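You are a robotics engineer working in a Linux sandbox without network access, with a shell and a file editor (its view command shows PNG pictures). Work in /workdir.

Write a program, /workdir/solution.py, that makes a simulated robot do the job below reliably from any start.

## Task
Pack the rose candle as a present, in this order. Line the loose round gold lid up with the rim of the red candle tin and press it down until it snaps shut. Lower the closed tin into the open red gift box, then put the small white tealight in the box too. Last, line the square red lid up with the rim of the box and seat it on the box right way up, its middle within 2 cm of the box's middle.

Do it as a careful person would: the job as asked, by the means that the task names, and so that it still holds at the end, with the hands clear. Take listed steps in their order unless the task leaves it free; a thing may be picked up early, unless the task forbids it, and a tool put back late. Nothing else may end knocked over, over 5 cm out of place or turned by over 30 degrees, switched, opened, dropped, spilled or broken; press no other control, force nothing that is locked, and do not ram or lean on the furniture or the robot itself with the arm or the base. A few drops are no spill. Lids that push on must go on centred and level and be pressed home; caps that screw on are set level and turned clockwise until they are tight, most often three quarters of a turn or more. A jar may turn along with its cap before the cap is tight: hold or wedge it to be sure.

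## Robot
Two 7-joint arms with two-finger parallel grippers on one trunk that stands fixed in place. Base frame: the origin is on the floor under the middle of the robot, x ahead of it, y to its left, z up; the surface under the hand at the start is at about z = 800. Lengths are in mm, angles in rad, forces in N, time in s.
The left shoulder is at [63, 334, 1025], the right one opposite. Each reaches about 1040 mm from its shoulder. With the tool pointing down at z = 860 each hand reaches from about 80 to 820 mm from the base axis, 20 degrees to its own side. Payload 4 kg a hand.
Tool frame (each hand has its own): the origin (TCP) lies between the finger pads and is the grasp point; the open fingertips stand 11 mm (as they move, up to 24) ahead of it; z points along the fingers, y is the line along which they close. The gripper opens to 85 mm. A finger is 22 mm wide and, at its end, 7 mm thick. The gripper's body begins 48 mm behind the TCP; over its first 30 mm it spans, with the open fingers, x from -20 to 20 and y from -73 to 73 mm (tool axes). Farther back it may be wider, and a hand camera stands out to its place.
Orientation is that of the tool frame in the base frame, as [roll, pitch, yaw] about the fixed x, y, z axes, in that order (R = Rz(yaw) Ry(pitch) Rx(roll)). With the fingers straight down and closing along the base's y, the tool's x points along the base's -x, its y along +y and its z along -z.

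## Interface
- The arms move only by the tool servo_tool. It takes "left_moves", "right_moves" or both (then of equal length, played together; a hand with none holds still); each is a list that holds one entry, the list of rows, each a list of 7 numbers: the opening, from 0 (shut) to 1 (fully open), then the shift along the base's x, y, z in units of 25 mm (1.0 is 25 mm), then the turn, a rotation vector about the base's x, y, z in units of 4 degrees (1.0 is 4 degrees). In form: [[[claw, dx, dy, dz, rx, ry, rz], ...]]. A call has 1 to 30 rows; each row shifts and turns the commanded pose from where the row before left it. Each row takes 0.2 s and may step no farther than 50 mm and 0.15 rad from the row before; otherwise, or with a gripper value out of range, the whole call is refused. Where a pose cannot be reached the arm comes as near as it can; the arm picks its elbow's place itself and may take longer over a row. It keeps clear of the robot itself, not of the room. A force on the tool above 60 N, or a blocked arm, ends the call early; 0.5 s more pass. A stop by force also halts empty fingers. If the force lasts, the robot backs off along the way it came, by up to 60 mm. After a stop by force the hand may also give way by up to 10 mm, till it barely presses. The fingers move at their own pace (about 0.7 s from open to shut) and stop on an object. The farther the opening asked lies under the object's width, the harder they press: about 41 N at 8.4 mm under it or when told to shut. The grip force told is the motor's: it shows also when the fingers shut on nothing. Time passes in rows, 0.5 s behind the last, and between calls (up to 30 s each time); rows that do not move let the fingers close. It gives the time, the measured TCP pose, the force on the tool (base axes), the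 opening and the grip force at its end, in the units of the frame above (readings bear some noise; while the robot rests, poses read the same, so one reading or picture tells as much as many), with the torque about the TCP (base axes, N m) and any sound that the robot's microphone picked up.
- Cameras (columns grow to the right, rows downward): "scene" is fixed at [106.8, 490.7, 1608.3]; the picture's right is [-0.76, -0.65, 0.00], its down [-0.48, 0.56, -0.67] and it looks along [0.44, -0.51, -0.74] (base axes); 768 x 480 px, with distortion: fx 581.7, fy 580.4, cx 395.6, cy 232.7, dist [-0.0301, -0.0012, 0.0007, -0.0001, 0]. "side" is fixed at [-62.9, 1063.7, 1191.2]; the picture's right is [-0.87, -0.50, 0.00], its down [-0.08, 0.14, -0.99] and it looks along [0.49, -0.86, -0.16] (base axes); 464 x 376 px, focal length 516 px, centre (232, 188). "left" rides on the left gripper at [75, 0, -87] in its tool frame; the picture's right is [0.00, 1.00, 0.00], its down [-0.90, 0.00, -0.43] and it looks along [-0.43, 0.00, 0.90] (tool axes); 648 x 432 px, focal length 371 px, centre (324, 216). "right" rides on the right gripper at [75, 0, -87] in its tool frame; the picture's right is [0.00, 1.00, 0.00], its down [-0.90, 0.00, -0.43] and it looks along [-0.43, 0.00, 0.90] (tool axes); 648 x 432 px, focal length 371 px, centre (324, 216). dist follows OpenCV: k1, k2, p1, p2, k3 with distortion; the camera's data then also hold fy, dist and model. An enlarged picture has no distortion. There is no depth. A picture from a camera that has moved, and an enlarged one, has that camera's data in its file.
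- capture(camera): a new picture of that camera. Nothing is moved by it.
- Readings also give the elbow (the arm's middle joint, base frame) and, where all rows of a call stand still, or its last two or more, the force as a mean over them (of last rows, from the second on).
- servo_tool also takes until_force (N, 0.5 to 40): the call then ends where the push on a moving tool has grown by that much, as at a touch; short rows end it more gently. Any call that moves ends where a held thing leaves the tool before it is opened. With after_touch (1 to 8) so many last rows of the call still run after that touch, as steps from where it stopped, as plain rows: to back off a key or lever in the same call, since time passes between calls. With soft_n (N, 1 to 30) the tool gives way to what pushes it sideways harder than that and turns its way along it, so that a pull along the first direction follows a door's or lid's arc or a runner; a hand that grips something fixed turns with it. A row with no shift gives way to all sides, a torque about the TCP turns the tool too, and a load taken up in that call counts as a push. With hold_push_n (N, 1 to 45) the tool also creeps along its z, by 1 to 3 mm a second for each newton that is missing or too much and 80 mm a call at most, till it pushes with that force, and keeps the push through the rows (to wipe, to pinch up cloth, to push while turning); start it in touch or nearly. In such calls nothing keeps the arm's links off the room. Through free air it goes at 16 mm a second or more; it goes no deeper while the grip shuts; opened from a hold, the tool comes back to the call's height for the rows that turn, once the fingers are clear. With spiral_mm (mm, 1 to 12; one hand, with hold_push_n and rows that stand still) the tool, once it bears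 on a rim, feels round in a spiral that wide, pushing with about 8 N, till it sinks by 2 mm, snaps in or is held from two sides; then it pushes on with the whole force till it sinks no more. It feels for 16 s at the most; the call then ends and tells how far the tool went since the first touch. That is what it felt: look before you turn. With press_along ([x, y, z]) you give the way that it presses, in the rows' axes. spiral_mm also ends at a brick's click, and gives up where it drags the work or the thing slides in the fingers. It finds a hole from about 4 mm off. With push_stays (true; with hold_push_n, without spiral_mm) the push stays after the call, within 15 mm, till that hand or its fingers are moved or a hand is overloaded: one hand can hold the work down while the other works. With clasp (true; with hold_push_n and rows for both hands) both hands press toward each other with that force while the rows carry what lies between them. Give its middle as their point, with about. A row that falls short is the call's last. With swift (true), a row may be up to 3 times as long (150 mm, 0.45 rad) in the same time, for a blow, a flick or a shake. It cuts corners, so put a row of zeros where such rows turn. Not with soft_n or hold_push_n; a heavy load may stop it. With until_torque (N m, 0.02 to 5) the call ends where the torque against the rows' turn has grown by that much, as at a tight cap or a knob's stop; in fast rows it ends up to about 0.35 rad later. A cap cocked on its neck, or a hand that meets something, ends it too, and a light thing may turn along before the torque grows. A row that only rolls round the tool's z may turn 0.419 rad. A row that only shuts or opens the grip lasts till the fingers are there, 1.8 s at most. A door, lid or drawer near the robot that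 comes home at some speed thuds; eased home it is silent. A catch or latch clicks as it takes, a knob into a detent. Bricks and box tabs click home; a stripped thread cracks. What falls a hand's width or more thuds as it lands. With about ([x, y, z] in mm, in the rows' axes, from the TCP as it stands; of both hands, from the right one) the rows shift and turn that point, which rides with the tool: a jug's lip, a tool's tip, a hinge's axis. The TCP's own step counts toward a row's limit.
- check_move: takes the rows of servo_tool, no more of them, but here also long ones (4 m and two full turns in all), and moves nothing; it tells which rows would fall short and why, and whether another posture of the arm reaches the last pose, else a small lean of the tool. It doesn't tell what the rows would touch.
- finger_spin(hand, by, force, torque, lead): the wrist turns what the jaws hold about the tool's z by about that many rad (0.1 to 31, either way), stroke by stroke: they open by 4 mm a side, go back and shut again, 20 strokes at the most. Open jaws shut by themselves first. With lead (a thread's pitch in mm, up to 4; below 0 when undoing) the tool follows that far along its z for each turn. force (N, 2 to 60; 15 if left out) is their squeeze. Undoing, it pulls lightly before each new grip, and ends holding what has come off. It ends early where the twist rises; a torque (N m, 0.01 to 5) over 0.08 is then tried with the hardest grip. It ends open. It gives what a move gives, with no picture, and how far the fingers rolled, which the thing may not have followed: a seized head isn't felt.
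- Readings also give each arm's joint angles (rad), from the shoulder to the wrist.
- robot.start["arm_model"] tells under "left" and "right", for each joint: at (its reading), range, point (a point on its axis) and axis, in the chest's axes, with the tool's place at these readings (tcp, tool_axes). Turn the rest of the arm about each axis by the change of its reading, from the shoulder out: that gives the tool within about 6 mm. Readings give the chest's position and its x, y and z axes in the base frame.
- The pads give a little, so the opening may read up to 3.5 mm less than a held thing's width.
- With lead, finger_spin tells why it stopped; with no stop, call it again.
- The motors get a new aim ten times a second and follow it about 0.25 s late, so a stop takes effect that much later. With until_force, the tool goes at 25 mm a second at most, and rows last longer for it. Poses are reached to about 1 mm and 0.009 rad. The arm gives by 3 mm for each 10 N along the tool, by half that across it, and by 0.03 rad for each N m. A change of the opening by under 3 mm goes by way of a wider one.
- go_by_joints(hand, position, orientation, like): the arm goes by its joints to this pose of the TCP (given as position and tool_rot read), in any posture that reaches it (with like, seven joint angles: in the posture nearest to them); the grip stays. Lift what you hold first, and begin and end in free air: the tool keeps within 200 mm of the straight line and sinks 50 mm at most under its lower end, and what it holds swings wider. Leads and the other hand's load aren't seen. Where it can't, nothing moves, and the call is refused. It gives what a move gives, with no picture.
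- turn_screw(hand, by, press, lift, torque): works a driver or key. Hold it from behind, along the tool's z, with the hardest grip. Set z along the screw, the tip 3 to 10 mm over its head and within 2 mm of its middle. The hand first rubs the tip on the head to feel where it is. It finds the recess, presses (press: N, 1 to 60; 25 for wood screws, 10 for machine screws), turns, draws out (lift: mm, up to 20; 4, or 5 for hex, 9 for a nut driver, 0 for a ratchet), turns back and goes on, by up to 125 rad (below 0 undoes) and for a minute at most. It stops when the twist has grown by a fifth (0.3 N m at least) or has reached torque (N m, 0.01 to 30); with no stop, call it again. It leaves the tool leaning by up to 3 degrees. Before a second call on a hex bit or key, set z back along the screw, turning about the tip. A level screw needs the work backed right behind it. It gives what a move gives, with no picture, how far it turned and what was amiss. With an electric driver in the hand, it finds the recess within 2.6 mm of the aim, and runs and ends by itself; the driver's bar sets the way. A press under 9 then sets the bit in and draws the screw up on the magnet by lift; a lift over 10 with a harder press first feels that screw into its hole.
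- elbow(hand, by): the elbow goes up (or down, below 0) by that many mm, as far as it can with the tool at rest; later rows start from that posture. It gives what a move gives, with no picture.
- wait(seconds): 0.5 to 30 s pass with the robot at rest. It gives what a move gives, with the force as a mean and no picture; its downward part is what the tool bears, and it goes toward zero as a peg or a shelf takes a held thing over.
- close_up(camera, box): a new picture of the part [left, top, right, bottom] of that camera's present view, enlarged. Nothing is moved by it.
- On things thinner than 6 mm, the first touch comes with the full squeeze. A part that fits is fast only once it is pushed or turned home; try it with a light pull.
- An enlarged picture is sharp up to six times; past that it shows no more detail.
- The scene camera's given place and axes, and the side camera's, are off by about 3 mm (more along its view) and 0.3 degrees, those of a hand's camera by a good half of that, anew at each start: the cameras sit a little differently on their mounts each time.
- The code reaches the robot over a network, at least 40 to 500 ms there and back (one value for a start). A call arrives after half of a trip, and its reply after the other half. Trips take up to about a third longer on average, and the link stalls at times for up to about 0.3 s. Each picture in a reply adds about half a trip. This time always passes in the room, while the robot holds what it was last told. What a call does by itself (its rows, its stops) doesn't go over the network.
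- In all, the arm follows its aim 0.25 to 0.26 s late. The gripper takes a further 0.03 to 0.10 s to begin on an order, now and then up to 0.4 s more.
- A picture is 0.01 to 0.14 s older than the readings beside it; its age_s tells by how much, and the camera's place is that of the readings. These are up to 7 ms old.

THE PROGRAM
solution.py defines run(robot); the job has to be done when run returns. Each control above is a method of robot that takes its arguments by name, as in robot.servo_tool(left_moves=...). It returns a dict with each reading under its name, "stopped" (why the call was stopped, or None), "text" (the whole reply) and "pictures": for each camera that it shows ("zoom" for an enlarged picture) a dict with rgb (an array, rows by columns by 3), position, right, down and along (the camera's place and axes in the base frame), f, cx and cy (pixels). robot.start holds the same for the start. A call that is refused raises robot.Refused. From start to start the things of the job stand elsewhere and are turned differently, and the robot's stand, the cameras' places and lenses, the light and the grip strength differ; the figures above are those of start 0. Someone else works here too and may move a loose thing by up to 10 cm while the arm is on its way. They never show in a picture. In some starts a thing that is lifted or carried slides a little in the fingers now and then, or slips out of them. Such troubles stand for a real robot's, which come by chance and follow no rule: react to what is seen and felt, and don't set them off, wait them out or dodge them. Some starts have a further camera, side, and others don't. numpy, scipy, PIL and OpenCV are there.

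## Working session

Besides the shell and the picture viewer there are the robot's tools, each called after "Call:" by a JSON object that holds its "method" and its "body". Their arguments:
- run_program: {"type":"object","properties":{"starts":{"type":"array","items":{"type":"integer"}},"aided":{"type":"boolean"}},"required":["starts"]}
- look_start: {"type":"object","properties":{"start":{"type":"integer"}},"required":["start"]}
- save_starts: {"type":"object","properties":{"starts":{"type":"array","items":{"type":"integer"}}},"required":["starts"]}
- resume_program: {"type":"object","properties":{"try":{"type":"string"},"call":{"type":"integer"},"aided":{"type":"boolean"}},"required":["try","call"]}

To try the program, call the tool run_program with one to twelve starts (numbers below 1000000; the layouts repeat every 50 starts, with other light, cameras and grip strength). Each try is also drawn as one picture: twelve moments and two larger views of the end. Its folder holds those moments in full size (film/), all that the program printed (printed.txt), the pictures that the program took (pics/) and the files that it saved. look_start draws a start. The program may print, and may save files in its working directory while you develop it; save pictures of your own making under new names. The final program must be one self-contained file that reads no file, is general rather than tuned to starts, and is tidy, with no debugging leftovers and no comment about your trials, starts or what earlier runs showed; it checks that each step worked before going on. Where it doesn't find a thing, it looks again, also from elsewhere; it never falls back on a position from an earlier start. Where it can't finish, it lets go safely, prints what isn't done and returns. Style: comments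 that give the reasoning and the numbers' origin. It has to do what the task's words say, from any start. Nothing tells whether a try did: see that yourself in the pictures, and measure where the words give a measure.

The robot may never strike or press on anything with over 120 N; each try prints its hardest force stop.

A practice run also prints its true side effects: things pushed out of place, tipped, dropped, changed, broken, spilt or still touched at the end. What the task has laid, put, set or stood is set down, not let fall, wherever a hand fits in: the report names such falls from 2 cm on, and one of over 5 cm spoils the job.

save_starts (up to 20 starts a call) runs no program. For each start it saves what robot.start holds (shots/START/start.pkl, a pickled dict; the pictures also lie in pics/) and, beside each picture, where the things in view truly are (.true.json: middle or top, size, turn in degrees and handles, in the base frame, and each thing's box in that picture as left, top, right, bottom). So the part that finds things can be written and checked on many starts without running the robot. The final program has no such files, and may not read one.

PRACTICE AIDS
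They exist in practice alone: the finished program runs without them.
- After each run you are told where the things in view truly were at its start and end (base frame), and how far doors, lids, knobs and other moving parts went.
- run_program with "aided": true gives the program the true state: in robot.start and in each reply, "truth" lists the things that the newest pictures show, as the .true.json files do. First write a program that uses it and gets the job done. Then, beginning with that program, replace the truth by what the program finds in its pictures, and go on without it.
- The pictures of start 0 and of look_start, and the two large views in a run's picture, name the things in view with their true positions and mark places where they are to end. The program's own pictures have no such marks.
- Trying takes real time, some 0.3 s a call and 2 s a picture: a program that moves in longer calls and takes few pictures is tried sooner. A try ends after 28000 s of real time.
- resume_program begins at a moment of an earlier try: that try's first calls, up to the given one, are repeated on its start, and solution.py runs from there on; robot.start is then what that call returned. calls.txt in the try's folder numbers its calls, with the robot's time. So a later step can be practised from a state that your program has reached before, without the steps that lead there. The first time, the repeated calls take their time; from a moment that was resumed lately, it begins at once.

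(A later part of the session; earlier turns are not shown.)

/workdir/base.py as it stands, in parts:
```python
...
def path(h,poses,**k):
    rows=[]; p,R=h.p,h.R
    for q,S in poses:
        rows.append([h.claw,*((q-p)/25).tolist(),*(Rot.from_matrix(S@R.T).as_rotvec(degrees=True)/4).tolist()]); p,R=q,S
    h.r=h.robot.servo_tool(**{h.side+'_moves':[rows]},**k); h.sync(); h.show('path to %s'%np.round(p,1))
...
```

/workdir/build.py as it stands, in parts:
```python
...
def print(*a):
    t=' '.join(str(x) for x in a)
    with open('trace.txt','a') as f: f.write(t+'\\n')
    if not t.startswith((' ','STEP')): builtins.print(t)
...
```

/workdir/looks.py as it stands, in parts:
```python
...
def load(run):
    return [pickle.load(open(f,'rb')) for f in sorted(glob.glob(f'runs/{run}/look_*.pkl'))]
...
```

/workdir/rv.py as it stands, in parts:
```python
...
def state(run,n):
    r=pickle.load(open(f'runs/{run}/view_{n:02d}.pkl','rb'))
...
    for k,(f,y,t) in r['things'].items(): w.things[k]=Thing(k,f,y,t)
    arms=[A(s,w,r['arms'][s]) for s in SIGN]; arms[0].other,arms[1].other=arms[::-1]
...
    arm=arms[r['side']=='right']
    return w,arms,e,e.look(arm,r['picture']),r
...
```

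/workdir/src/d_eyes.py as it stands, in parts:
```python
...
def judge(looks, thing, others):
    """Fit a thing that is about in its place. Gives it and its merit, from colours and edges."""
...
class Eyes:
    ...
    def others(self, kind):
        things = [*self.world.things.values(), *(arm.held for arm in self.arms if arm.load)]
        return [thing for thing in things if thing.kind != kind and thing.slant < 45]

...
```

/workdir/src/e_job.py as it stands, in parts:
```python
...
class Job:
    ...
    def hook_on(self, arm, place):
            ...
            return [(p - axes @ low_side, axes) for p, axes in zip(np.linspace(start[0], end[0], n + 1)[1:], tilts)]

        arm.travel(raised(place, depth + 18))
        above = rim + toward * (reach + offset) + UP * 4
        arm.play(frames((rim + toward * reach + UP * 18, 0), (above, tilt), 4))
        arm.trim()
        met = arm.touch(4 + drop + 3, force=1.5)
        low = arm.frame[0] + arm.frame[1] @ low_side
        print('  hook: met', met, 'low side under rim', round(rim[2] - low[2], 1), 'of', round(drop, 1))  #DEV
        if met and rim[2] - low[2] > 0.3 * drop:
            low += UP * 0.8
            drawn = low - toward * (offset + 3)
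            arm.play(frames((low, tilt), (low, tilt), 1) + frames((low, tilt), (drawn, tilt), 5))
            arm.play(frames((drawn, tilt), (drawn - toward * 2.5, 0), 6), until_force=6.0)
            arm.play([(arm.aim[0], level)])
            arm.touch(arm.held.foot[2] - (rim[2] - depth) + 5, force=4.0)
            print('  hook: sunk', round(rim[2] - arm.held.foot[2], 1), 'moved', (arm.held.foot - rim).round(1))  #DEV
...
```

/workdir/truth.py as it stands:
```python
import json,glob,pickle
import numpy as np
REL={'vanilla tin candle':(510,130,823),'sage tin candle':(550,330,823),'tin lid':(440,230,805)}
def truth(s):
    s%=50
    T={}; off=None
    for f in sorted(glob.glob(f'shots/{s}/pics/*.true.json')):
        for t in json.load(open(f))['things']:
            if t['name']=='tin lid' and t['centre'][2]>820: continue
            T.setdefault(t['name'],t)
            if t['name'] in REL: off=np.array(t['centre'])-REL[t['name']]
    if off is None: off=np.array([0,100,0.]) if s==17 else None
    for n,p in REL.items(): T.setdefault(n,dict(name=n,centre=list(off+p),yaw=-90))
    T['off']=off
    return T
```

```bash
cd /workdir; cat src/d_match.py src/d_eyes.py
```

```text
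from c_view import *  #DEV


# Each colour is a streak from lit to shaded in the plane of log(R/G) and log(G/B), counted from the
# table's wood, which takes out the camera's cast. Measured on the things under this room's lamps.
COLOURS = {
    "wood": ((-0.25, -0.17), (0.22, 0.17)),
    "white": ((-0.55, -0.63), (0.10, -0.27)),
    "green": ((-0.47, -0.28), (-0.33, -0.03)),
    "gold": ((0.25, 0.45), (0.35, 1.00)),
    "yellow": ((-0.35, 0.30), (-0.05, 1.10)),
    "rose": ((0.45, -0.32), (1.20, 0.00)),
    "red": ((1.30, 0.00), (3.00, -0.30)),
}
WOOD = np.array([0.72, 0.80])


class Look:
    """One picture, ready to be matched against."""

    def __init__(self, rgb, camera, free, wood=WOOD):
        self.camera, self.free = camera, free
        self.rgb = cv2.GaussianBlur(rgb.astype(np.float32), (0, 0), 1.1)
        self.hue = -np.diff(np.log(self.rgb + 1), axis=2)
        self.wood = wood

    @cached_property
    def colours(self):
        """For each colour, how surely each pixel has it."""
        near = {}
        for name, (lit, shaded) in COLOURS.items():
            offset, streak = self.hue - self.wood - lit, np.subtract(shaded, lit)
            along = (offset @ streak / (streak @ streak)).clip(0, 1)
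            near[name] = 1 / (((offset - along[..., None] * streak) ** 2).sum(2) + 0.06 ** 2) ** 2
        total = sum(near.values()) + 1 / 0.45 ** 4      # farther than 0.45 from all is none of them
        colours = {name: (value / total).astype(np.float32) for name, value in near.items()}
        for name, other in ("rose", "red"), ("red", "rose"), ("gold", "yellow"), ("yellow", "gold"):      # in deep shade and in glare they meet
            colours[name] = ((near[name] + 0.7 * near[other]) / total).astype(np.float32)
        # Only polished gold mirrors a lamp so brightly that the green nears its end as well.
        glare = self.rgb[..., 1] > 205
        colours["gold"][glare], colours["white"][glare] = 1, 0
        return colours

    def sees(self, points, others=()):
        seen = sample(self.free, self.camera.project(points))
        return seen * ~hidden(points, self.camera.place, others)

    def colour(self, name, points):
        return sample(self.colours[name], self.camera.project(points))

    def steps(self, segments, offsets, others=()):
        """How sharp a step in colour runs beside each segment, at these offsets in mm: 0 to 1.

        Also gives which segments are in view, and for each the shift in space that is such a mm.
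        """
        points = np.linspace(segments[:, 0], segments[:, 1], 9, axis=1)[:, 1::2]
        sight = points.mean(1) - self.camera.place
        across = unit(np.cross(segments[:, 1] - segments[:, 0], sight))
        pixels = self.camera.project(points[:, :, None] + offsets[:, None] * across[:, None, None])
        pixel = unit(pixels[:, :, -1:] - pixels[:, :, :1])
        # The sign is kept along a segment, so that the wood's grain cancels out.
        before, after = (sample(self.rgb, pixels + k * pixel).mean(1) for k in (-1, 1))
        level = (sample(self.rgb, pixels - 3 * pixel) + sample(self.rgb, pixels + 3 * pixel)).mean(1) / 2
        step = (after - before) / (level + 8)
        size = np.sqrt((step ** 2).mean(2) + 6 * step.var(2))      # a change of hue is seldom a shadow
        size /= size + 0.2
        size = (size - np.percentile(size, 35, axis=1, keepdims=True)).clip(0)      # less grain and noise
        return size * sample(self.free, pixels).min(1), self.sees(points, others).min(1) > 0.5, across


def facets(ring, eye):
    """The outward normals of a ring's segments, and which of them face the eye or eyes."""
    sides = np.roll(ring, -1, 0) - ring
    normals = unit(np.cross(sides, np.cross(sides[0], sides[len(ring) // 4])))
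    return normals, ((eye[..., None, :] - ring) * normals).sum(-1) > 0


def end_views(thing, eye):
    """How squarely a thing's top and its underside face the eye or eyes, as cosines."""
    return unit(eye - thing.top) @ thing.axes[:, 2], unit(thing.foot - eye) @ thing.axes[:, 2]


def edges(thing, eye):
    """The edges of a thing that show from the eye, as segments."""
    rings, found = thing.shape.rings, []
    over, under = end_views(thing, eye)
    for i, (half, height) in enumerate(rings):
        ring = thing.outline(height, half)
        facing = facets(ring, eye)[1]
        whole = (i == 0 and under > 0) or (i == len(rings) - 1 and over > 0)
        found.append(np.stack([ring, np.roll(ring, -1, 0)], 1)[facing | whole])
        for _, higher in rings[i + 1:i + 2]:
            posts = np.linspace(ring, thing.outline(higher, half), int((higher - height) / (0.25 * half)) + 2)
            posts = posts[:, facing != np.roll(facing, 1)]
            found.append(np.stack([posts[:-1], posts[1:]], 2).reshape(-1, 2, 3))
    if thing.kind == "box lid":
        for x, y in itertools.product((-RIBBON, RIBBON), (-60, -45, 30, 45)):
            found.append(thing.top + np.array([[[x, y, 0], [x, y + 15, 0]]]) @ thing.axes.T)
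    return np.concatenate(found)


def best_shift(steps, offsets, slopes, spread):
    """The change of pose that lays most segments on steps, by drawing ever closer round the best draws.

    slopes tells how far each segment moves for each coordinate, spread how far off each may be.
    """
    random = np.random.default_rng(0)
    mean, scatter = np.zeros(len(spread)), np.eye(len(spread))
    for _ in range(10):
        draws = mean + random.standard_normal((600, len(spread))) @ scatter
        columns = ((draws * spread) @ slopes.T - offsets[0]) / (offsets[1] - offsets[0])
        rows = np.broadcast_to(np.arange(len(steps)), columns.shape)
        worth = sample(steps, np.stack([columns, rows], 2)).sum(1) - 0.15 * (draws ** 2).sum(1)
        best = draws[np.argsort(-worth)[:30]]
        mean, scatter = best.mean(0), 1.3 * np.linalg.qr(best - best.mean(0), mode="r") / np.sqrt(len(best))
    return mean * spread


def fit(looks, thing, spread, others=()):
    """Lay a thing's edges on those in the pictures. spread: how far x, y, z (mm) and its turns about
    them (degrees) may be off. Gives the thing and how sharp its edges are there."""
    offsets = np.linspace(-15, 15, 101)
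    for _ in range(2):
        steps, slopes = [], []
        for look in looks:
            segments = edges(thing, look.camera.place)
            found, seen, across = look.steps(segments, offsets, others)
            steps.append(found[seen])
            slopes.append(np.c_[across, np.radians(np.cross(segments.mean(1) - thing.foot, across))][seen])
        steps, slopes = np.concatenate(steps), np.concatenate(slopes)
        if len(steps) < 8:
            return thing, 0.0
        change = best_shift(steps, offsets, slopes, np.array(spread, float))
        thing = Thing.of(thing.kind, thing.foot + change[:3], turn(change[3:], 1) @ thing.axes)
    return thing, sum(np.interp(at, offsets, row) for at, row in zip(slopes @ change, steps)) / (len(steps) + 4)


def likeness(looks, thing, shifts=np.zeros((1, 3)), others=(), strict=1):
    """How well the colours in the pictures suit a thing, for each of these shifts of it: up to 1.

    Its top and side must have their colours, and what lies just outside its outline must not; strict
    weighs the latter. Also gives how much of it is seen, as a number of whole views.
    """
    shape = thing.shape
    (half, _), (_, high) = shape.rings[:2]
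    top = np.vstack([thing.outline(shape.height, shape.half * share, n) for share, n in ((0.4, 8), (0.8, 16))])
    ribbon = np.zeros((0, 3))
    if thing.kind == "box lid":
        top = thing.top + np.array([*itertools.product((-58, -42, -24, 24, 42, 58), (-56, -28, 28, 56), [0])]) @ thing.axes.T
        ribbon = thing.top + np.array([-64, -55, -46, 46, 55, 64])[:, None] * thing.axes[:, 1]
    rim, waist = thing.outline(shape.height, n=16), thing.outline(high / 2, half, 16)
    length = thing.top - thing.foot
    worth, weight = np.zeros((2, 4, len(shifts)))
    for look in looks:
        eyes = look.camera.place - shifts
        normals, facing = facets(rim, eyes)
        over, under = ((3 * view[:, None]).clip(0, 1) for view in end_views(thing, eyes))
        outside = (rim + np.roll(rim, -1, 0)) / 2 + 6 * normals
        beyond = thing.axes[:, 2] * 5 * (thing.slant > ASLANT)      # from the side, outside is past its ends
        squarely = (unit(eyes[:, None] - waist) * normals).sum(2).clip(0)
        tests = [(0, shape.top, top, over), (0, shape.top, top - length, under),
                 (1, shape.side, (waist + np.roll(waist, -1, 0)) / 2, 6 * squarely), (2, "yellow", ribbon, 2),
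                 (3, shape.top, outside + beyond, facing != (over > 0)),
                 (3, shape.side or shape.top, outside - length - beyond, facing != (under > 0))]
        for part, colour, points, counts in tests:
            if colour and len(points) and np.any(counts):
                points = points + shifts[:, None]
                seen = look.sees(points, others) * counts
                worth[part] += (seen * look.colour(colour, points)).sum(1)
                weight[part] += seen.sum(1)
    overall = (worth[:3].sum(0) + 1) / (weight[:3].sum(0) + 4)
    worst = ((worth[:3] + 5 * overall) / (weight[:3] + 5)).min(0)      # a part that is hardly seen tells little
    spill = (worth[3] + 1) / (weight[3] + 3)
    return np.sqrt(overall * worst) * (1 - 0.8 * spill) ** strict, weight[:2].sum(0) / 24
from d_match import *  #DEV
keep=lambda *a:0  #DEV


JUDGE = []  #DEV
PLAIN = 0.8        # a merit that chance does not reach
FALLS = {"gold lid": [25, 50, 75], "closed tin": [90, 180], "tealight": [90], "box lid": [20, 35, 50, 65]}     # as pitches
NUDGE = 130.0      # how far from its last place a thing is sought at once: it may be moved by 100 mm


def finger_edges():
    """Edges of the open fingers in the tool frame: the pad's outline and the bright strip beside it."""
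    a, tip, end, x = 42.3, 10.0, -25.0, 9.65      # as they show in the pictures, on average
    lines = [((-x, a, end + 3), (-x, a, tip - 3)), ((3 - x, a, tip), (x - 3, a, tip))]
    lines += [((x, a + y, end + 3), (x, a + y, tip - 3)) for y in (3.0, 8.3)]
    lines += [((x, a + 3.7, z), (x, a + 7.6, z)) for z in (end, tip)]
    points = np.array([np.linspace(p, q, 4) * (1, side, 1) for p, q in lines for side in (-1, 1)])
    return np.stack([points[:, :-1], points[:, 1:]], 2).reshape(-1, 2, 3)


def resting_places(kind, fallen, low, high, step, world):
    """A grid of places between two corners where a thing could lie, each at the height where it would rest.

    Only what has been carried may have come to lie in or on another thing.
    """
    feet = np.mgrid[low[0]:high[0]:step, low[1]:high[1]:step, TABLE:TABLE + 1].reshape(3, -1).T
    shape, possible = SHAPES[kind], np.ones(len(feet), bool)
    for other in world.things.values():
        if kind in ("box", other.kind):
            continue
        side = side_distance(other.shape, (feet - other.foot) @ turn(UP, other.yaw))
        over = side < (0 if fallen else shape.half - 8)
        height = np.where(over, other.top[2], TABLE)
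        if other.kind == "box" and kind == "box lid":
            height[side < -50] -= LID_DEPTH[kind]
        elif other.kind == "box":
            height[side < (-5 if fallen else 5 - shape.half)] = other.foot[2] + BOX_FLOOR
        feet[:, 2] = np.maximum(feet[:, 2], height)
        # A gold lid on a closed tin, or a tealight on white wax, could not be told from that tin's own top.
        if kind not in world.carried or (other.shape.top == shape.top and other.kind != "box"):
            possible &= ~over
    return feet[possible]


def judge(looks, thing, others):
    """Fit a thing that is about in its place. Gives it and its merit, from colours and edges."""
    # On or against another thing it may lie at any height and slant.
    askew = abs(wrap(thing.slant, 90)) > 1
    height = 4 * (askew or thing.lowest > TABLE + BOX_FLOOR + 2)
    slant = 10 if thing.tipped and askew else height
    yaw = 8 if thing.tipped else 3 * thing.shape.square
    thing, sharp = fit(looks, thing, (3, 3, height, slant, slant, yaw), others)
    if thing.kind == "box lid":      # only the ribbon tells one side from the next
        thing = max(thing, replace(thing, yaw=thing.yaw + 90), key=lambda t: likeness(looks, t, others=others)[0][0])
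    body = np.vstack([thing.rims(), thing.middle])
    if thing.tipped and min([thing.lowest - TABLE, *(other.distance(body).min() for other in others)]) < -8:
        return thing, 0.0      # it cannot lie inside another thing
    suits, seen = likeness(looks, thing, others=others)
    JUDGE[:] = suits[0], sharp, seen[0]  #DEV
    return thing, np.sqrt(suits[0] * min(1, seen[0] + 0.2)) * np.clip((sharp - 0.1) / 0.3, 0, 1.3)


def search(looks, kind, pitches, low, high, world, others):
    """The likeliest places between two corners of the table for a thing at one of these pitches, fitted
    and with their merit."""
    shape, fallen = SHAPES[kind], pitches != [0]
    step = 2.5 + shape.half / 7
    hints = [look.free * (sum(look.colours[c] for c in {shape.top, shape.side or shape.top}) - 0.3) for look in looks]

    def scores(way, places, blockers):
        thing = Thing.lying(kind, *way)
        tried = np.arange(len(places))
        if fallen:      # there are many ways to lie, so each is tried only where the colours look best
            points = places[:, None] + thing.outline(shape.height / 2, shape.half * 0.6, 6)
            worth = sum(sample(hint, look.camera.project(points)).sum(1) for look, hint in zip(looks, hints))
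            tried = np.argsort(-worth)[:int(6000 / shape.half)]
        strict = 1 if shape.square else 2.5      # the edge of any white surface is half like a candle
        suits, seen = likeness(looks, thing, places[tried], blockers, strict)
        return np.bincount(tried, suits * np.sqrt(np.minimum(1, seen)), len(places))

    places = resting_places(kind, fallen, low, high, step, world)
    if not len(places):
        return []
    spins = range(0, 180 if kind == "box lid" else 90, 30 if fallen else 15) if shape.square else [0]
    ways = [(heading, pitch, spin) for pitch in pitches for spin in spins
            for heading in range(0, 360 if pitch % 180 else 1, 30)]
    tall = [thing for thing in others if thing.top[2] > TABLE + 60 and (fallen or thing.foot[2] > TABLE + 60)]
    coarse = np.array([scores(way, places, tall) for way in ways])
    found = []
    for _ in range(14):
        way, at = np.unravel_index(coarse.argmax(), coarse.shape)
        heading, pitch, spin = ways[way]
        coarse[:, np.linalg.norm(places - places[at], axis=1) < 0.5 * shape.half] = 0
        near = places[at] + np.mgrid[-3:4, -3:4, 0:1].reshape(3, -1).T * step / 3
        turns = range(-15, 16, 5) if pitch % 180 else range(-9, 10, 3) if shape.square else [0]
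        fine = np.array([scores((heading + by, pitch, spin), near, others) for by in turns])
        way, at = np.unravel_index(fine.argmax(), fine.shape)
        if fine.max() > 0.1:
            found.append(judge(looks, Thing.lying(kind, heading + turns[way], pitch, spin).shifted(near[at]), others))
            if found[-1][1] > PLAIN:
                break
    return found


def find_wall(looks):
    """The x at which the table's wood ends for good and the pale wall begins, or None."""
    grid = np.mgrid[500:1200:2, -500:700:10, TABLE:TABLE + 1].transpose(1, 2, 3, 0)[:, :, 0]
    worth = 0
    for look in looks:
        wood, white = (look.colour(name, grid) * look.sees(grid) for name in ("wood", "white"))
        beyond = np.cumsum(wood[::-1] > 0.7, 0)[::-1]
        worth = worth + (wood[:-20] * (white[8:-12] + white[20:]) / 2 * np.exp(-beyond[4:-16] / 3)).sum(1)
    print('  wall', grid[worth.argmax(), 0, 0] + 8, worth.max().round(1))  #DEV
    # The wall's shadow takes the last 8 mm of the wood.
    return grid[worth.argmax(), 0, 0] + 8 if worth.max() > 5 else None


class Eyes:
    """Keeps the world up to date from the hands' cameras."""

    def __init__(self, robot, world, arms):
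        self.robot, self.world, self.arms = robot, world, arms
        self.mount, self.wood = {}, {}
        self.doubted = set()      # kinds that were not found where they were last seen
        self.guesses = {}         # the best match for each, however poor
        pictures = robot.start["pictures"]
        for arm in arms:
            self.calibrate(arm, pictures[arm.side])
        # Until it is seen, the wall is taken to be so near that its shelf just clears the hands.
        nearest = max(arm.frame[0][0] for arm in arms) + 300
        world.wall = find_wall([self.look(arm, pictures[arm.side]) for arm in arms]) or nearest

    def calibrate(self, arm, picture):
        """Learn a camera's true place from the open fingers, and its colour cast from the wood."""
        camera = Camera.of(picture).seen_from(*arm.frame)
        look = Look(picture["rgb"], camera, np.ones(camera.size[::-1], np.float32))
        offsets, error = np.linspace(-7, 7, 113), np.zeros(3)
        for _ in range(2):
            steps, _, across = look.steps(finger_edges() + error, offsets)
            error += best_shift(steps, offsets, across, np.full(3, 2.0))
        self.mount[arm.side] = replace(camera, place=camera.place - error)
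        wood = (look.colours["wood"] > 0.8) & (abs(look.rgb[..., 0] - 150) < 25)      # in middling light
        self.wood[arm.side] = np.median(look.hue[wood], 0) if wood.mean() > 0.01 else WOOD
        print('  calib', arm.side, error.round(1), self.wood[arm.side].round(2), wood.mean().round(2))  #DEV

    def look(self, arm, picture=None):
        picture = picture or self.robot.capture(camera=arm.side)["pictures"][arm.side]
        camera = self.mount[arm.side].moved(*arm.frame)
        free = np.prod([free_view(camera.seen_from(*a.frame), a.opening) for a in self.arms], 0)
        keep(self, arm, picture)  #DEV
        return Look(picture["rgb"], camera, free, self.wood[arm.side])

    def others(self, kind):
        things = [*self.world.things.values(), *(arm.held for arm in self.arms if arm.load)]
        return [thing for thing in things if thing.kind != kind and thing.slant < 45]

    def locate(self, looks, kind, reach=np.inf):
        """Find a thing within this reach of where it was last seen, or anywhere on the table."""
        world, others = self.world, self.others(kind)
        old = world.things.get(kind)
        low, high = np.array([world.wall - DEPTH, -550]), np.array([world.wall, 750])
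        found = [(None, 0.0)]
        if old:
            low, high = np.maximum(low, old.foot[:2] - reach), np.minimum(high, old.foot[:2] + reach)
            found.append(judge(looks, old, others))
        J = list(JUDGE)  #DEV
        for pitches in [[0], FALLS[kind]] if kind in world.dropped else [[0]]:
            if max(merit for _, merit in found) < PLAIN:
                found += search(looks, kind, pitches, low, high, world, others)
        thing, merit = max(found, key=lambda f: f[1])
        if thing and kind == "closed tin" and kind in world.dropped:      # its two ends differ only by the lid's edge
            thing, merit = max((thing, merit), judge(looks, thing.flipped(), others), key=lambda f: f[1])
        elif thing and old and kind == "gold lid" and thing.axes[:, 2] @ old.axes[:, 2] < 0:
            thing = thing.flipped()      # which way up it lies is felt, not seen
        self.guesses[kind] = thing
        # Straight edges and plain red match by chance more easily than round ones.
        sure = merit > (0.56 if SHAPES[kind].square else 0.38)
        print('  locate', kind, thing and (thing.foot.round(1), round(thing.yaw, 1), np.round(thing.tilt)), 'merit %.2f' % merit, 'old', old and ('%.2f' % found[1][1], np.round(J, 2)), 'moved', old and thing and np.linalg.norm(thing.foot - old.foot).round(1), '' if sure else 'NOT SURE')  #DEV
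        if sure:
            world.move(thing)
            self.doubted.discard(kind)
        return sure

    def contradicted(self, looks, kind):
        """Whether the place where a thing was last seen is in plain view and does not look like it."""
        suits, seen = likeness(looks, self.world[kind], others=self.others(kind))
        return seen[0] > 0.6 and suits[0] < 0.2

    def find(self, kind, *arms):
        """Look with these hands at a thing, at what they hold and at its neighbours. Gives the thing or None."""
        looks = [self.look(arm) for arm in arms]
        for arm in arms:
            if arm.load:
                self.follow_load(looks, arm)
        if not self.locate(looks, kind, NUDGE):
            self.doubted.add(kind)
            return None
        for other in list(self.world.things):
            if other != kind and self.contradicted(looks, other):
                self.locate(looks, other, NUDGE)
        return self.world[kind]

    def follow_load(self, looks, arm):
        """See how a load sits in the hand now: it may have slid or swung between the pads."""
        kind = arm.load.kind
        slant = 2.5 * (kind != "tealight")      # which is too small to show its slant
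        thing, sharp = fit(looks, arm.held, (3, 3, 3, slant, slant, 3 * arm.held.shape.square), self.others(kind))
        suits = likeness(looks, thing, others=self.others(kind))[0][0]
        place, axes = arm.frame
        up = thing.axes[:, 2] @ axes
        lean = np.degrees(np.arctan2(-up[0], -up[2]))
        print('  in hand', kind, 'foot change', ((thing.foot - place) @ axes - arm.load.foot).round(1), 'lean %.1f twist %.1f' % (lean - arm.load.lean, wrap(arm.pose[3] - thing.yaw - arm.load.twist)), 'tilt', np.round(thing.tilt, 1), 'sharp %.2f suits %.2f' % (sharp, suits))  #DEV
        if sharp < 0.2 or suits < 0.2:
            raise Setback(f"the {kind} does not sit in the hand as it was taken")
        arm.load = replace(arm.load, foot=(thing.foot - place) @ axes, twist=arm.pose[3] - thing.yaw, up=up,
                           lean=lean if abs(lean - arm.load.lean) > 2.5 else arm.load.lean)

    def take_stock(self, looks):
        """Find all things in these pictures. Gives the kinds that are missing."""
        world = self.world
        if "gold lid" in world.carried and not world.snapped:      # the lid may lie on the tin, or not
            parts = {kind: world.things.pop(kind) for kind in ("tin", "gold lid") if kind in world.things}
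            if not self.locate(looks, "closed tin"):
                world.things.pop("closed tin", None)
                world.things.update(parts)
        closed = world.snapped or "closed tin" in world.things
        kinds = [kind for kind in SHAPES if kind not in (("tin", "gold lid") if closed else ("closed tin",))]
        # What was put into the box need not show from afar.
        sought = [kind for kind in kinds if kind in self.doubted or kind not in world.packed]
        sought = [kind for kind in sought if not self.locate(looks, kind)]
        # One that lies on another hides it until it is found itself.
        sought = [kind for kind in sought if kind in world.dropped or not self.locate(looks, kind)]
        for kind in sought:
            if kind in world.things and (kind in self.doubted or self.contradicted(looks, kind)):
                del world.things[kind]
        return [kind for kind in kinds if kind not in world.things]
```

```bash
cd /workdir; ls runs; ls runs/022* | head -30; for r in 014 015 020 021 022; do echo == $r; grep -h "hook: met" runs/${r}*/*/trace.txt runs/${r}*/trace.txt 2>/dev/null | tr '\n' ';' | sed 's/  hook: met//g; s/low side under rim//g'; echo; done; cat tr.py stats.py
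```

```text
002_start0
003_start0
004_start0
005_start0
006_start0
007_start4
008_start4
009_start0
009_start4
009_start9
010_start0
010_start4
010_start9
011_start0
011_start1
011_start10
011_start2
011_start3
011_start5
011_start6
011_start7
011_start8
011_start9
012_start10
012_start11
012_start12
012_start13
012_start14
012_start15
012_start16
012_start17
012_start18
012_start19
012_start5
012_start8
013_start11
013_start3
014_start11
014_start3
015_start0
015_start1
015_start10
015_start12
015_start13
015_start2
015_start4
015_start5
015_start6
015_start7
015_start8
015_start9
016_start8
017_start8
018_start8
019_start8
020_start14
020_start15
020_start16
020_start17
020_start18
020_start19
020_start58
020_start59
020_start62
020_start8
021_start50
021_start51
021_start52
021_start53
021_start54
021_start55
022_start50
022_start51
022_start52
022_start53
022_start54
runs/022_start50:
calls.txt
film
film.png
pics
printed.txt
solution.py
trace.txt
view_00.pkl
view_01.pkl
view_02.pkl
view_03.pkl
view_04.pkl
view_05.pkl
view_06.pkl
view_07.pkl
view_08.pkl
view_09.pkl
view_10.pkl
view_11.pkl
view_12.pkl
view_13.pkl
view_14.pkl
view_15.pkl
view_16.pkl
view_17.pkl
view_18.pkl
view_19.pkl
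view_20.pkl
view_21.pkl
== 014
 True  5.6 of 5.5; True  11.0 of 10.2; True  6.9 of 5.5; True  11.3 of 10.2;
== 015
 True  7.6 of 5.5; True  11.1 of 10.2; True  10.9 of 10.2; True  6.7 of 5.5; True  11.0 of 10.2; True  6.6 of 5.5; True  9.9 of 10.2; True  7.1 of 5.5; True  7.1 of 10.2; True  6.5 of 5.5; True  10.4 of 10.2; True  6.7 of 5.5; True  11.2 of 10.2; True  7.2 of 5.5; True  11.0 of 10.2; True  7.0 of 5.5; True  11.2 of 10.2; True  6.8 of 5.5; True  9.9 of 10.2; True  7.3 of 5.5; True  11.0 of 10.2; True  6.8 of 5.5; True  6.5 of 5.5; True  10.1 of 10.2;
== 020
 True  4.9 of 5.5; True  10.8 of 10.2; True  7.1 of 5.5; True  9.3 of 10.2; True  6.0 of 5.5; True  9.7 of 10.2; True  7.3 of 5.5; True  9.6 of 10.2; True  6.6 of 5.5; True  11.4 of 10.2; True  6.4 of 5.5; True  1.0 of 10.2; True  10.8 of 10.2; True  7.9 of 5.5; True  10.6 of 10.2; True  6.5 of 5.5; True  8.9 of 10.2; True  6.7 of 5.5; True  6.4 of 10.2; True  7.2 of 5.5; True  10.5 of 10.2;
== 021
 True  3.1 of 5.5; True  3.0 of 5.5; True  2.8 of 5.5; True  2.9 of 5.5; True  3.0 of 5.5; True  3.1 of 5.5; True  2.1 of 5.5; True  7.2 of 5.5; True  7.4 of 5.5; True  7.9 of 5.5; True  10.2 of 10.2; True  2.3 of 5.5; True  8.2 of 5.5; True  10.7 of 10.2; True  7.0 of 5.5;
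== 022
 False  7.1 of 5.5; True  6.7 of 5.5; True  10.6 of 10.2; False  6.3 of 5.5; True  6.9 of 5.5; False  7.7 of 5.5; True  7.9 of 5.5; True  6.5 of 5.5; True  11.3 of 10.2;
import sys,re
t=open(f'runs/{sys.argv[1]}/trace.txt').read()
t=re.sub(r'np\.float64\(([^)]*)\)',r'\1',t); t=t.replace('array(','').replace(', [0., 0.]))','').replace('])',']')
t=re.sub(r'\[ +','[',t); t=re.sub(r'(?<=\S)  +',' ',t)
L=t.split('\n'); a,b=int(sys.argv[2]),int(sys.argv[3])
for i,l in list(enumerate(L))[a:b]:
    if len(sys.argv)>4 or not l.startswith('    '): print(i,l[:175])
import sys,re,glob,os
import numpy as np
for d in sorted(sum([glob.glob(f'runs/{p}_start*') for p in sys.argv[1:]],[]),key=lambda s:(s[:8],int(s.split('start')[1]))):
    t=open(d+'/trace.txt').read(); out=[]
    for m in re.finditer(r'in hand (.*?) foot change \[(.*?)\] lean (\S+) twist (\S+) tilt \[(.*?)\] sharp (\S+) suits (\S+)',t):
        out.append('%s[%s|%s|%s]'%(m[1][0],','.join('%.0f'%float(v) for v in m[2].split()),','.join('%.0f'%float(v) for v in m[5].split()),'%.0f'%(100*min(float(m[6]),float(m[7])))))
    print(d[5:].replace('_start','/'),' '.join(out).replace('-0,','0,').replace('-0|','0|'),'| low',re.findall(r'under rim (\S+)',t),'sunk',re.findall(r'sunk (\S+)',t),'proud',re.findall(r'proud (\S+)',t),'short',re.findall(r'short (\S+)',t))
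```

```bash
cd /workdir; for r in 015 020 022; do echo == $r; for d in runs/${r}_*; do awk '/hook: sunk/{f=1} f&&/locate closed tin/{print; exit}' $d/trace.txt | sed 's/np.float64//g; s/array//g' | cut -c1-170; done; done; cat t_rank.py; cat rv.py
```

```text
== 015
  locate closed tin (([622.4, 223.3, 800. ]), (92.0), ([0., 0.])) merit 0.99 old ('0.99', ([0.72, 0.45, 1.14])) moved 0.4 
  locate closed tin (([777.9, 296.9, 800. ]), (22.0), ([0., 0.])) merit 1.11 old ('1.11', ([0.88, 0.45, 1.5 ])) moved 2.0 
  locate closed tin (([708. , 343.4, 800. ]), (21.5), ([0., 0.])) merit 0.96 old ('0.96', ([0.83, 0.42, 1.38])) moved 5.1 
  locate closed tin (([760.2, 330.8, 800. ]), (42.1), ([0., 0.])) merit 1.11 old ('1.11', ([0.88, 0.46, 1.42])) moved 0.5 
  locate closed tin (([788.1, 163.5, 800. ]), (1.9), ([0., 0.])) merit 1.07 old ('1.07', ([0.86, 0.45, 1.41])) moved 0.0 
  locate closed tin (([655.4, 141.6, 800. ]), (51.9), ([0., 0.])) merit 1.00 old ('1.00', ([0.86, 0.42, 1.42])) moved 0.9 
  locate closed tin (([664.2, 108.7, 800. ]), (42.3), ([0., 0.])) merit 1.17 old ('1.17', ([0.85, 0.48, 1.44])) moved 0.7 
  locate closed tin (([775.4, 358. , 800. ]), (31.8), ([0., 0.])) merit 1.05 old ('1.05', ([0.85, 0.44, 1.5 ])) moved 0.7 
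  locate closed tin (([413.8, 183.3, 800. ]), (32.0), ([0., 0.])) merit 0.83 old ('0.83', ([0.63, 0.41, 1.13])) moved 0.3 
  locate closed tin (([745.2, 313.4, 800. ]), (12.1), ([0., 0.])) merit 1.12 old ('1.12', ([0.88, 0.46, 1.49])) moved 0.7 
  locate closed tin (([723.6, 225.8, 800. ]), (31.8), ([0., 0.])) merit 1.09 old ('1.09', ([0.87, 0.45, 1.42])) moved 0.6 
  locate closed tin (([761.4, 314.7, 800. ]), (31.9), ([0., 0.])) merit 1.00 old ('1.00', ([0.78, 0.44, 1.42])) moved 1.3 
== 020
  locate closed tin (([702.2, 281.8, 800. ]), (131.9), ([0., 0.])) merit 0.92 old ('0.92', ([0.58, 0.46, 1.13])) moved 0.3 
  locate closed tin (([629.5, 219.2, 800. ]), (61.8), ([0., 0.])) merit 1.08 old ('1.08', ([0.87, 0.45, 1.33])) moved 0.3 
  locate closed tin (([664.7, 479.7, 800. ]), (71.9), ([0., 0.])) merit 0.95 old ('0.95', ([0.77, 0.42, 1.32])) moved 1.4 
  locate closed tin (([729.9, 432.2, 800. ]), (22.1), ([0., 0.])) merit 0.92 old ('0.92', ([0.87, 0.4 , 1.46])) moved 0.9 
  locate closed tin (([644.9, 550.9, 800. ]), (72.0), ([0., 0.])) merit 0.83 old ('0.83', ([0.7 , 0.4 , 1.21])) moved 0.3 
  locate closed tin (([711.8, 370.1, 800. ]), (32.1), ([0., 0.])) merit 0.91 old ('0.91', ([0.8 , 0.41, 1.32])) moved 0.4 
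  locate closed tin (([723.7, 227.6, 800. ]), (32.3), ([0., 0.])) merit 1.16 old ('1.16', ([0.87, 0.47, 1.42])) moved 1.1 
  locate closed tin (([761.6, 314.8, 800. ]), (32.2), ([0., 0.])) merit 1.10 old ('1.10', ([0.87, 0.45, 1.43])) moved 0.8 
  locate closed tin (([760.4, 331.1, 800. ]), (42.1), ([0., 0.])) merit 1.08 old ('1.08', ([0.87, 0.45, 1.44])) moved 0.4 
  locate closed tin (([723.5, 226.2, 800. ]), (42.0), ([0., 0.])) merit 1.10 old ('1.10', ([0.87, 0.45, 1.41])) moved 0.4 
== 022
  locate closed tin (([623.8, 232.8, 800. ]), (0.0), ([0., 0.])) merit 0.64 old ('0.64', ([0.4 , 0.4 , 1.15])) moved 1.2 
  locate closed tin (([659.7, 141.4, 800. ]), (-149.8), ([0., 0.])) merit 0.48 old ('0.48', ([0.3 , 0.37, 1.1 ])) moved 0.4 
  locate closed tin (([643.8, 162.2, 800. ]), (-129.9), ([0., 0.])) merit 0.55 old ('0.55', ([0.36, 0.37, 1.11])) moved 0.6 
  locate closed tin (([667.2, 106.9, 800. ]), (0.0), ([0., 0.])) merit 0.59 old ('0.54', ([0.3 , 0.39, 1.12])) moved 0.3 
from rv import *
import glob,time,builtins,d_eyes
from truth import truth
d_eyes.print=lambda *a:0
NM={'tin':'rose tin candle','box':'gift box','tealight':'tealight','box lid':'box lid','white tin':'vanilla tin candle','green tin':'sage tin candle','gold lid':'tin lid'}
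def one(d):
    run=d[5:]; s=int(run.split('start')[1]); T=truth(s)
    looks=[state(run,n)[3] for n in (2,3,4,5)]; w=World(); w.wall=800+T['off'][0]
    out=[]; t0=time.time()
    for k in [k for k in SHAPES if k in NM]:
        true=np.array([*T[NM[k]]['centre'][:2],800.]) if NM[k] in T else None
        f=search(looks,k,[0],np.array([w.wall-DEPTH,-550]),np.array([w.wall,750]),w,list(w.things.values()))
        if true is None: true=max(f,key=lambda x:x[1])[0].foot
        ok=[(i,m) for i,(t,m) in enumerate(f) if np.linalg.norm(t.foot-true)<6]; bad=max([m for t,m in f if np.linalg.norm(t.foot-true)>=12],default=0)
        out.append(f'{k[:5]} '+('#%d %.2f'%max(ok,key=lambda x:x[1]) if ok else 'MISS')+'/%.2f'%bad)
        w.things[k]=Thing(k,true,T[NM[k]]['yaw'] if NM[k] in T else max(f,key=lambda x:x[1])[0].yaw)
    return f'{s:3d} '+' '.join(out)+' %.0fs'%(time.time()-t0)
if __name__=='__main__':
    from multiprocessing import Pool
    for r in Pool(2).imap(one,sum([sorted(glob.glob(f'runs/{p}_start*')) for p in sys.argv[1:]],[])): print(r,flush=True)
"""helpers: rebuild state from view_NN.pkl"""
import sys,pickle; sys.path.insert(0,'src')
import numpy as np
from d_eyes import *
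np.set_printoptions(suppress=True,linewidth=200,precision=1)
class A(Arm):
    def __init__(s,side,w,d):
        s.side=side; s.world=w; s._p=np.array(d['pose'],float); s._f=d['frame']; s._o=d['opening']; s.load=d['load'] and Load(**{k:v for k,v in d['load'].items() if k in Load.__dataclass_fields__})
    pose=property(lambda s:s._p); opening=property(lambda s:s._o); frame=property(lambda s:s._f)
def state(run,n):
    r=pickle.load(open(f'runs/{run}/view_{n:02d}.pkl','rb'))
    w=World(); w.wall=r['wall']; w.carried=r['carried']; w.dropped=r.get('dropped',set())
    for k,(f,y,t) in r['things'].items(): w.things[k]=Thing(k,f,y,t)
    arms=[A(s,w,r['arms'][s]) for s in SIGN]; arms[0].other,arms[1].other=arms[::-1]
    e=Eyes.__new__(Eyes); e.world=w; e.arms=arms; e.doubted=set(); e.guesses={}; e.wood=r['wood']; e.mount={k:Camera(**v) for k,v in r['mount'].items()}
    arm=arms[r['side']=='right']
    return w,arms,e,e.look(arm,r['picture']),r
def show(run,ns,out='/tmp/m.png',cols=2,extra=()):
    from PIL import Image,ImageDraw
    ims=[]
    for n in ns:
        w,arms,e,look,r=state(run,n); im=Image.fromarray(r['picture']['rgb']); d=ImageDraw.Draw(im)
        for t,c in [(t,(0,255,0)) for t in w.things.values()]+[(a.held,(0,255,255)) for a in arms if a.load]+[(t,(255,255,0)) for t in extra]:
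            for s in edges(t,look.camera.place):
                if ((s-look.camera.place)@look.camera.axes[:,2]).min()>20: d.line([tuple(p) for p in look.camera.project(s)],fill=c)
        d.text((3,3),f'{run} view {n}',fill=(0,255,255)); ims.append(im)
    W=Image.new('RGB',(648*cols,432*((len(ims)+cols-1)//cols)))
    for i,im in enumerate(ims): W.paste(im,(648*(i%cols),432*(i//cols)))
    W.save(out)
if __name__=='__main__': show(sys.argv[1],[int(a) for a in sys.argv[2:]])
```

```bash
cd /workdir; export OMP_NUM_THREADS=1; cat src/dev_tail.py; cat > /tmp/t2.py <<'E'
import sys,glob; sys.path.insert(0,'/workdir')
from rv import *
import d_eyes
for d in sorted(glob.glob('runs/020_*')+glob.glob('runs/022_*')):
    run=d[5:]
    for n in range(len(glob.glob(d+'/view_*.pkl'))):
        r=pickle.load(open(f'{d}/view_{n:02d}.pkl','rb'))
        if 'closed tin' in r['things']:
            w,arms,e,look,r=state(run,n)
            t,m=judge([look],w['closed tin'],e.others('closed tin'))
            print(run,n,r['side'],r['arms'][r['side']]['pose'].round(),'%.2f'%m,np.round(d_eyes.JUDGE,2)); break
E
python3 /tmp/t2.py; grep -h "plan gold" runs/020_*/trace.txt runs/022_*/trace.txt
```

```text
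import pickle
COUNT=[0]
def keep(eyes,arm,picture):
    rec=dict(side=arm.side,picture=picture,arms={a.side:dict(frame=a.frame,opening=a.opening,load=a.load and dict(vars(a.load)),pose=a.pose) for a in eyes.arms},
             things={k:(t.foot,t.yaw,t.tilt) for k,t in eyes.world.things.items()},wall=eyes.world.wall,carried=set(eyes.world.carried),dropped=set(eyes.world.dropped),mount={k:dict(vars(v)) for k,v in eyes.mount.items()},wood=eyes.wood)
    pickle.dump(rec,open(f'view_{COUNT[0]:02d}.pkl','wb')); print('  view',COUNT[0],arm.side); COUNT[0]+=1
020_start14 9 left [704. 279. 898. 140. -10.] 0.92 [0.6 0.5 1.1]
020_start15 9 left [629. 221. 898.  70.  10.] 1.08 [0.9 0.5 1.3]
020_start16 9 left [666. 481. 898.  80.  10.] 0.95 [0.8 0.4 1.3]
020_start17 9 left [730. 431. 900.  30.  21.] 0.92 [0.9 0.4 1.5]
020_start18 9 left [646. 554. 896.  80.   0.] 0.83 [0.7 0.4 1.2]
020_start19 9 left [714. 373. 897.  40.  10.] 0.91 [0.8 0.4 1.3]
020_start58 9 left [724. 228. 899.  40.  17.] 1.16 [0.9 0.5 1.4]
020_start59 9 left [761. 314. 898.  40.  17.] 1.10 [0.9 0.5 1.4]
020_start62 9 left [760. 331. 899.  50.  17.] 1.08 [0.9 0.5 1.4]
020_start8 9 left [724. 226. 899.  50.  17.] 1.10 [0.9 0.5 1.4]
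022_start50 18 left [624. 238. 897. 260. -10.] 0.64 [0.4 0.4 1.1]
022_start52 18 left [659. 141. 898. 210. -11.] 0.48 [0.3 0.4 1.1]
022_start53 18 left [644. 164. 898. 230. -11.] 0.55 [0.4 0.4 1.1]
022_start54 17 left [668. 106. 898. 210. -11.] 0.54 [0.3 0.4 1.1]
  plan gold lid left 0.15 [489. 328. 819.  82. -10.] [698. 283. 858. 140. -10.]
  plan gold lid left 0.14 [439. 281. 819. 100.  10.] [628. 216. 858.  70.  10.]
  plan gold lid left 0.09 [490. 282. 819.  82.  10.] [665. 476. 858.  80.  10.]
  plan gold lid left 0.34 [439. 330. 820.  84.  21.] [726. 428. 859.  30.  21.]
  plan gold lid left 0.07 [490. 332. 817.  79.   0.] [644. 547. 857.  80.   0.]
  plan gold lid left 0.15 [490. 233. 819.  81.  10.] [707. 369. 858.  40.  10.]
  plan gold lid left 0.22 [489. 280. 820. 120.  17.] [721. 224. 859.  40.  17.]
  plan gold lid left 0.16 [540. 281. 820.  79.  17.] [759. 313. 859.  40.  17.]
  plan gold lid left 0.15 [540. 230. 820.  77.  17.] [758. 328. 859.  50.  17.]
  plan gold lid left 0.22 [490. 280. 820. 121.  17.] [720. 223. 859.  50.  17.]
  plan gold lid left 0.18 [440. 328. 819.  76. -10.] [622. 228. 858. 100. -10.]
  plan gold lid left 0.2 [535. 292. 819. 265.  10.] [535. 292. 819. 265.  10.]
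  plan gold lid left 0.13 [535. 295. 819. 275. -10.] [623. 232. 858. 260. -10.]
  plan gold lid left 0.28 [491. 229. 820.  79.  21.] [776. 292. 859.  30.  21.]
  plan gold lid left 0.48 [667. 197. 816. 269.  -3.] [667. 197. 816. 269.  -3.]
  plan gold lid left 5.07 [664. 186. 817. 249. -43.] [670. 207. 839. 260.  45.]
  plan gold lid left 1.57 [665. 179. 841.  80.  35.] [706.  59. 819. 100. -55.]
  plan gold lid left 4.51 [654. 167. 819.  79. -55.] [665. 179. 841.  80.  35.]
  plan gold lid left 1.49 [670. 208. 836.  80. -55.] [667. 192. 820.  80.  35.]
  plan gold lid left 0.67 [671. 237. 817. 179.   0.] [663. 193. 817. 180.   0.]
  plan gold lid left 0.07 [664. 193. 817. 179.   0.] [664. 193. 817. 179.   0.]
  plan gold lid left 4.51 [666. 190. 820. 249. -45.] [670. 207. 839. 260.  45.]
  plan gold lid left 4.39 [667. 191. 820.  79.  39.] [670. 207. 839.  80. -45.]
  plan gold lid left 1.51 [665. 180. 841.  80.  35.] [706.  59. 819. 100. -55.]
  plan gold lid left 0.67 [660. 160. 817. 159.   0.] [663. 194. 817. 160.   0.]
  plan gold lid left 0.13 [486. 233. 819. 159.  10.] [486. 233. 819. 159.  10.]
  plan gold lid left 4.39 [485. 230. 820. 229. -45.] [490. 247. 839. 260.  45.]
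  plan gold lid left 4.21 [488. 234. 820. 109. -45.] [487. 220. 841.  80.  35.]
  plan gold lid left 1.42 [492. 248. 836.  80. -55.] [489. 232. 820.  80.  35.]
  plan gold lid left 0.63 [494. 268. 819.  39. -10.] [487. 232. 819.  40. -10.]
  plan gold lid left 0.16 [487. 232. 819.  39. -10.] [487. 232. 819.  39. -10.]
  plan gold lid left 4.42 [490. 237. 820.  69. -45.] [478. 224. 839.  40.  45.]
  plan gold lid left 2.36 [500. 243. 841. 220.  35.] [486. 228. 819. 240. -55.]
  plan gold lid left 0.66 [521. 257. 819. 179.  10.] [487. 233. 819. 180.  10.]
  plan gold lid left 0.16 [487. 234. 819. 159.  10.] [487. 234. 819. 159.  10.]
  plan gold lid left 4.4 [489. 238. 820.  99. -45.] [478. 224. 839.  40.  45.]
  plan gold lid left 0.18 [531. 267. 817.  29.   0.] [531. 267. 817.  29.   0.]
  plan gold lid left 4.86 [525. 262. 820. 249. -45.] [670. 207. 839. 260.  45.]
  plan gold lid left 1.64 [665. 179. 841.  80.  35.] [688. 139. 819.  80. -55.]
  plan gold lid left 4.61 [662. 156. 819.  79. -55.] [665. 179. 841.  80.  35.]
  plan gold lid left 4.82 [663. 153. 820.  69. -45.] [476. 204. 839.  40.  45.]
  plan gold lid left 2.37 [518. 243. 841. 220.  35.] [484. 228. 819. 240. -55.]
  plan gold lid left 0.72 [535. 262. 819. 189.  10.] [485. 234. 819. 180.  10.]
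  plan gold lid left 0.21 [485. 235. 819. 179.  10.] [485. 235. 819. 179.  10.]
  plan gold lid left 4.49 [486. 230. 820. 259. -45.] [490. 248. 839. 260.  45.]
  plan gold lid left 1.72 [485. 219. 839.  80.  45.] [488. 238. 820.  80. -45.]
  plan gold lid left 4.51 [483. 201. 820.  49. -45.] [476. 224. 839.  40.  45.]
  plan gold lid left 2.37 [499. 243. 841. 220.  35.] [484. 228. 819. 240. -55.]
  plan gold lid left 0.69 [524. 252. 819. 179.  10.] [485. 234. 819. 180.  10.]
  plan gold lid left 0.24 [492. 237. 817.  19.   0.] [492. 237. 817.  19.   0.]
  plan gold lid left 4.54 [487. 229. 820. 269. -45.] [490. 247. 839. 260.  45.]
  plan gold lid left 4.39 [486. 229. 820.  29.  40.] [490. 247. 839.  80. -45.]
  plan gold lid left 1.68 [485. 218. 839.  80.  45.] [488. 237. 820.  80. -45.]
  plan gold lid left 0.71 [484. 199. 817.   9.   0.] [491. 234. 817.  20.   0.]
  plan gold lid left 0.23 [490. 233. 817.  19.   0.] [490. 233. 817.  19.   0.]
  plan gold lid left 4.62 [489. 235. 820.  69. -45.] [476. 224. 839.  40.  45.]
  plan gold lid left 2.45 [497. 241. 841. 220.  35.] [484. 227. 819. 240. -55.]
  plan gold lid left 0.75 [522. 258. 817.  19.   0.] [491. 234. 817.  20.   0.]
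  plan gold lid left 0.23 [491. 233. 817.  19.   0.] [491. 233. 817.  19.   0.]
  plan gold lid left 4.62 [489. 236. 820.  69. -45.] [476. 224. 839.  40.  45.]
  plan gold lid left 0.28 [522. 266. 817.  19.   0.] [521. 267. 817.  29.   0.]
  plan gold lid left 4.96 [519. 263. 820. 299. -45.] [500. 285. 839. 300.  45.]
  plan gold lid left 2.18 [514. 260. 841. 120.  35.] [706.  79. 819. 100. -55.]
  plan gold lid left 4.99 [515. 243. 820. 219. -45.] [490. 247. 839. 260.  45.]
  plan gold lid left 2.18 [513. 260. 841. 120.  35.] [706.  79. 819. 100. -55.]
  plan gold lid left 5.15 [524. 241. 820. 129. -45.] [500. 260. 839.  60.  45.]
  plan gold lid left 2.01 [514. 285. 841. 240.  35.] [722. 129. 819. 220. -55.]
  plan gold lid left 5.02 [534. 301. 820. 229. -45.] [500. 285. 839. 300.  45.]
  plan gold lid left 2.11 [490. 180. 841. 100.  35.] [706.  99. 819. 100. -55.]
  plan gold lid left 1.0 [494. 158. 817.   9.   0.] [651. 214. 817.  20.   0.]
  plan gold lid left 0.19 [441. 231. 820.  77.  17.] [654. 138. 859.  60.  17.]
  plan gold lid left 0.16 [521. 199. 817. 257.   0.] [521. 199. 817. 257.   0.]
  plan gold lid left 0.16 [522. 203. 819. 257. -10.] [656. 139. 858. 210. -10.]
  plan gold lid left 0.17 [440. 231. 819.  87.  10.] [640. 159. 858.  50.  10.]
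  plan gold lid left 0.16 [471. 226. 819. 157.  10.] [471. 226. 819. 157.  10.]
  plan gold lid left 0.19 [474. 228. 819. 257. -10.] [641. 159. 858. 230. -10.]
  plan gold lid left 0.21 [440. 279. 820.  87.  17.] [661. 104. 859.  50.  17.]
  plan gold lid left 0.19 [487. 246. 819. 287. -10.] [487. 246. 819. 287. -10.]
  plan gold lid left 0.21 [488. 248. 819. 287. -10.] [662. 104. 858. 210. -10.]
```

```bash
cd /workdir; export OMP_NUM_THREADS=1; cat > /tmp/t3.py <<'E'
import sys,glob; sys.path.insert(0,'/workdir')
from rv import *
from PIL import Image
W=Image.new('RGB',(648*2,432*2))
for i,(run,n) in enumerate([('022_start52',18),('020_start14',9)]):
    w,arms,e,look,r=state(run,n)
    W.paste(Image.fromarray(r['picture']['rgb']),(0,432*i))
    c=look.colours
    im=np.stack([c['rose'],c['gold'],c['white']],2)*look.free[...,None]
    W.paste(Image.fromarray((im*255).astype('uint8')),(648,432*i))
W.save('/tmp/m.png')
E
python3 /tmp/t3.py
```

```text
(no output)
```

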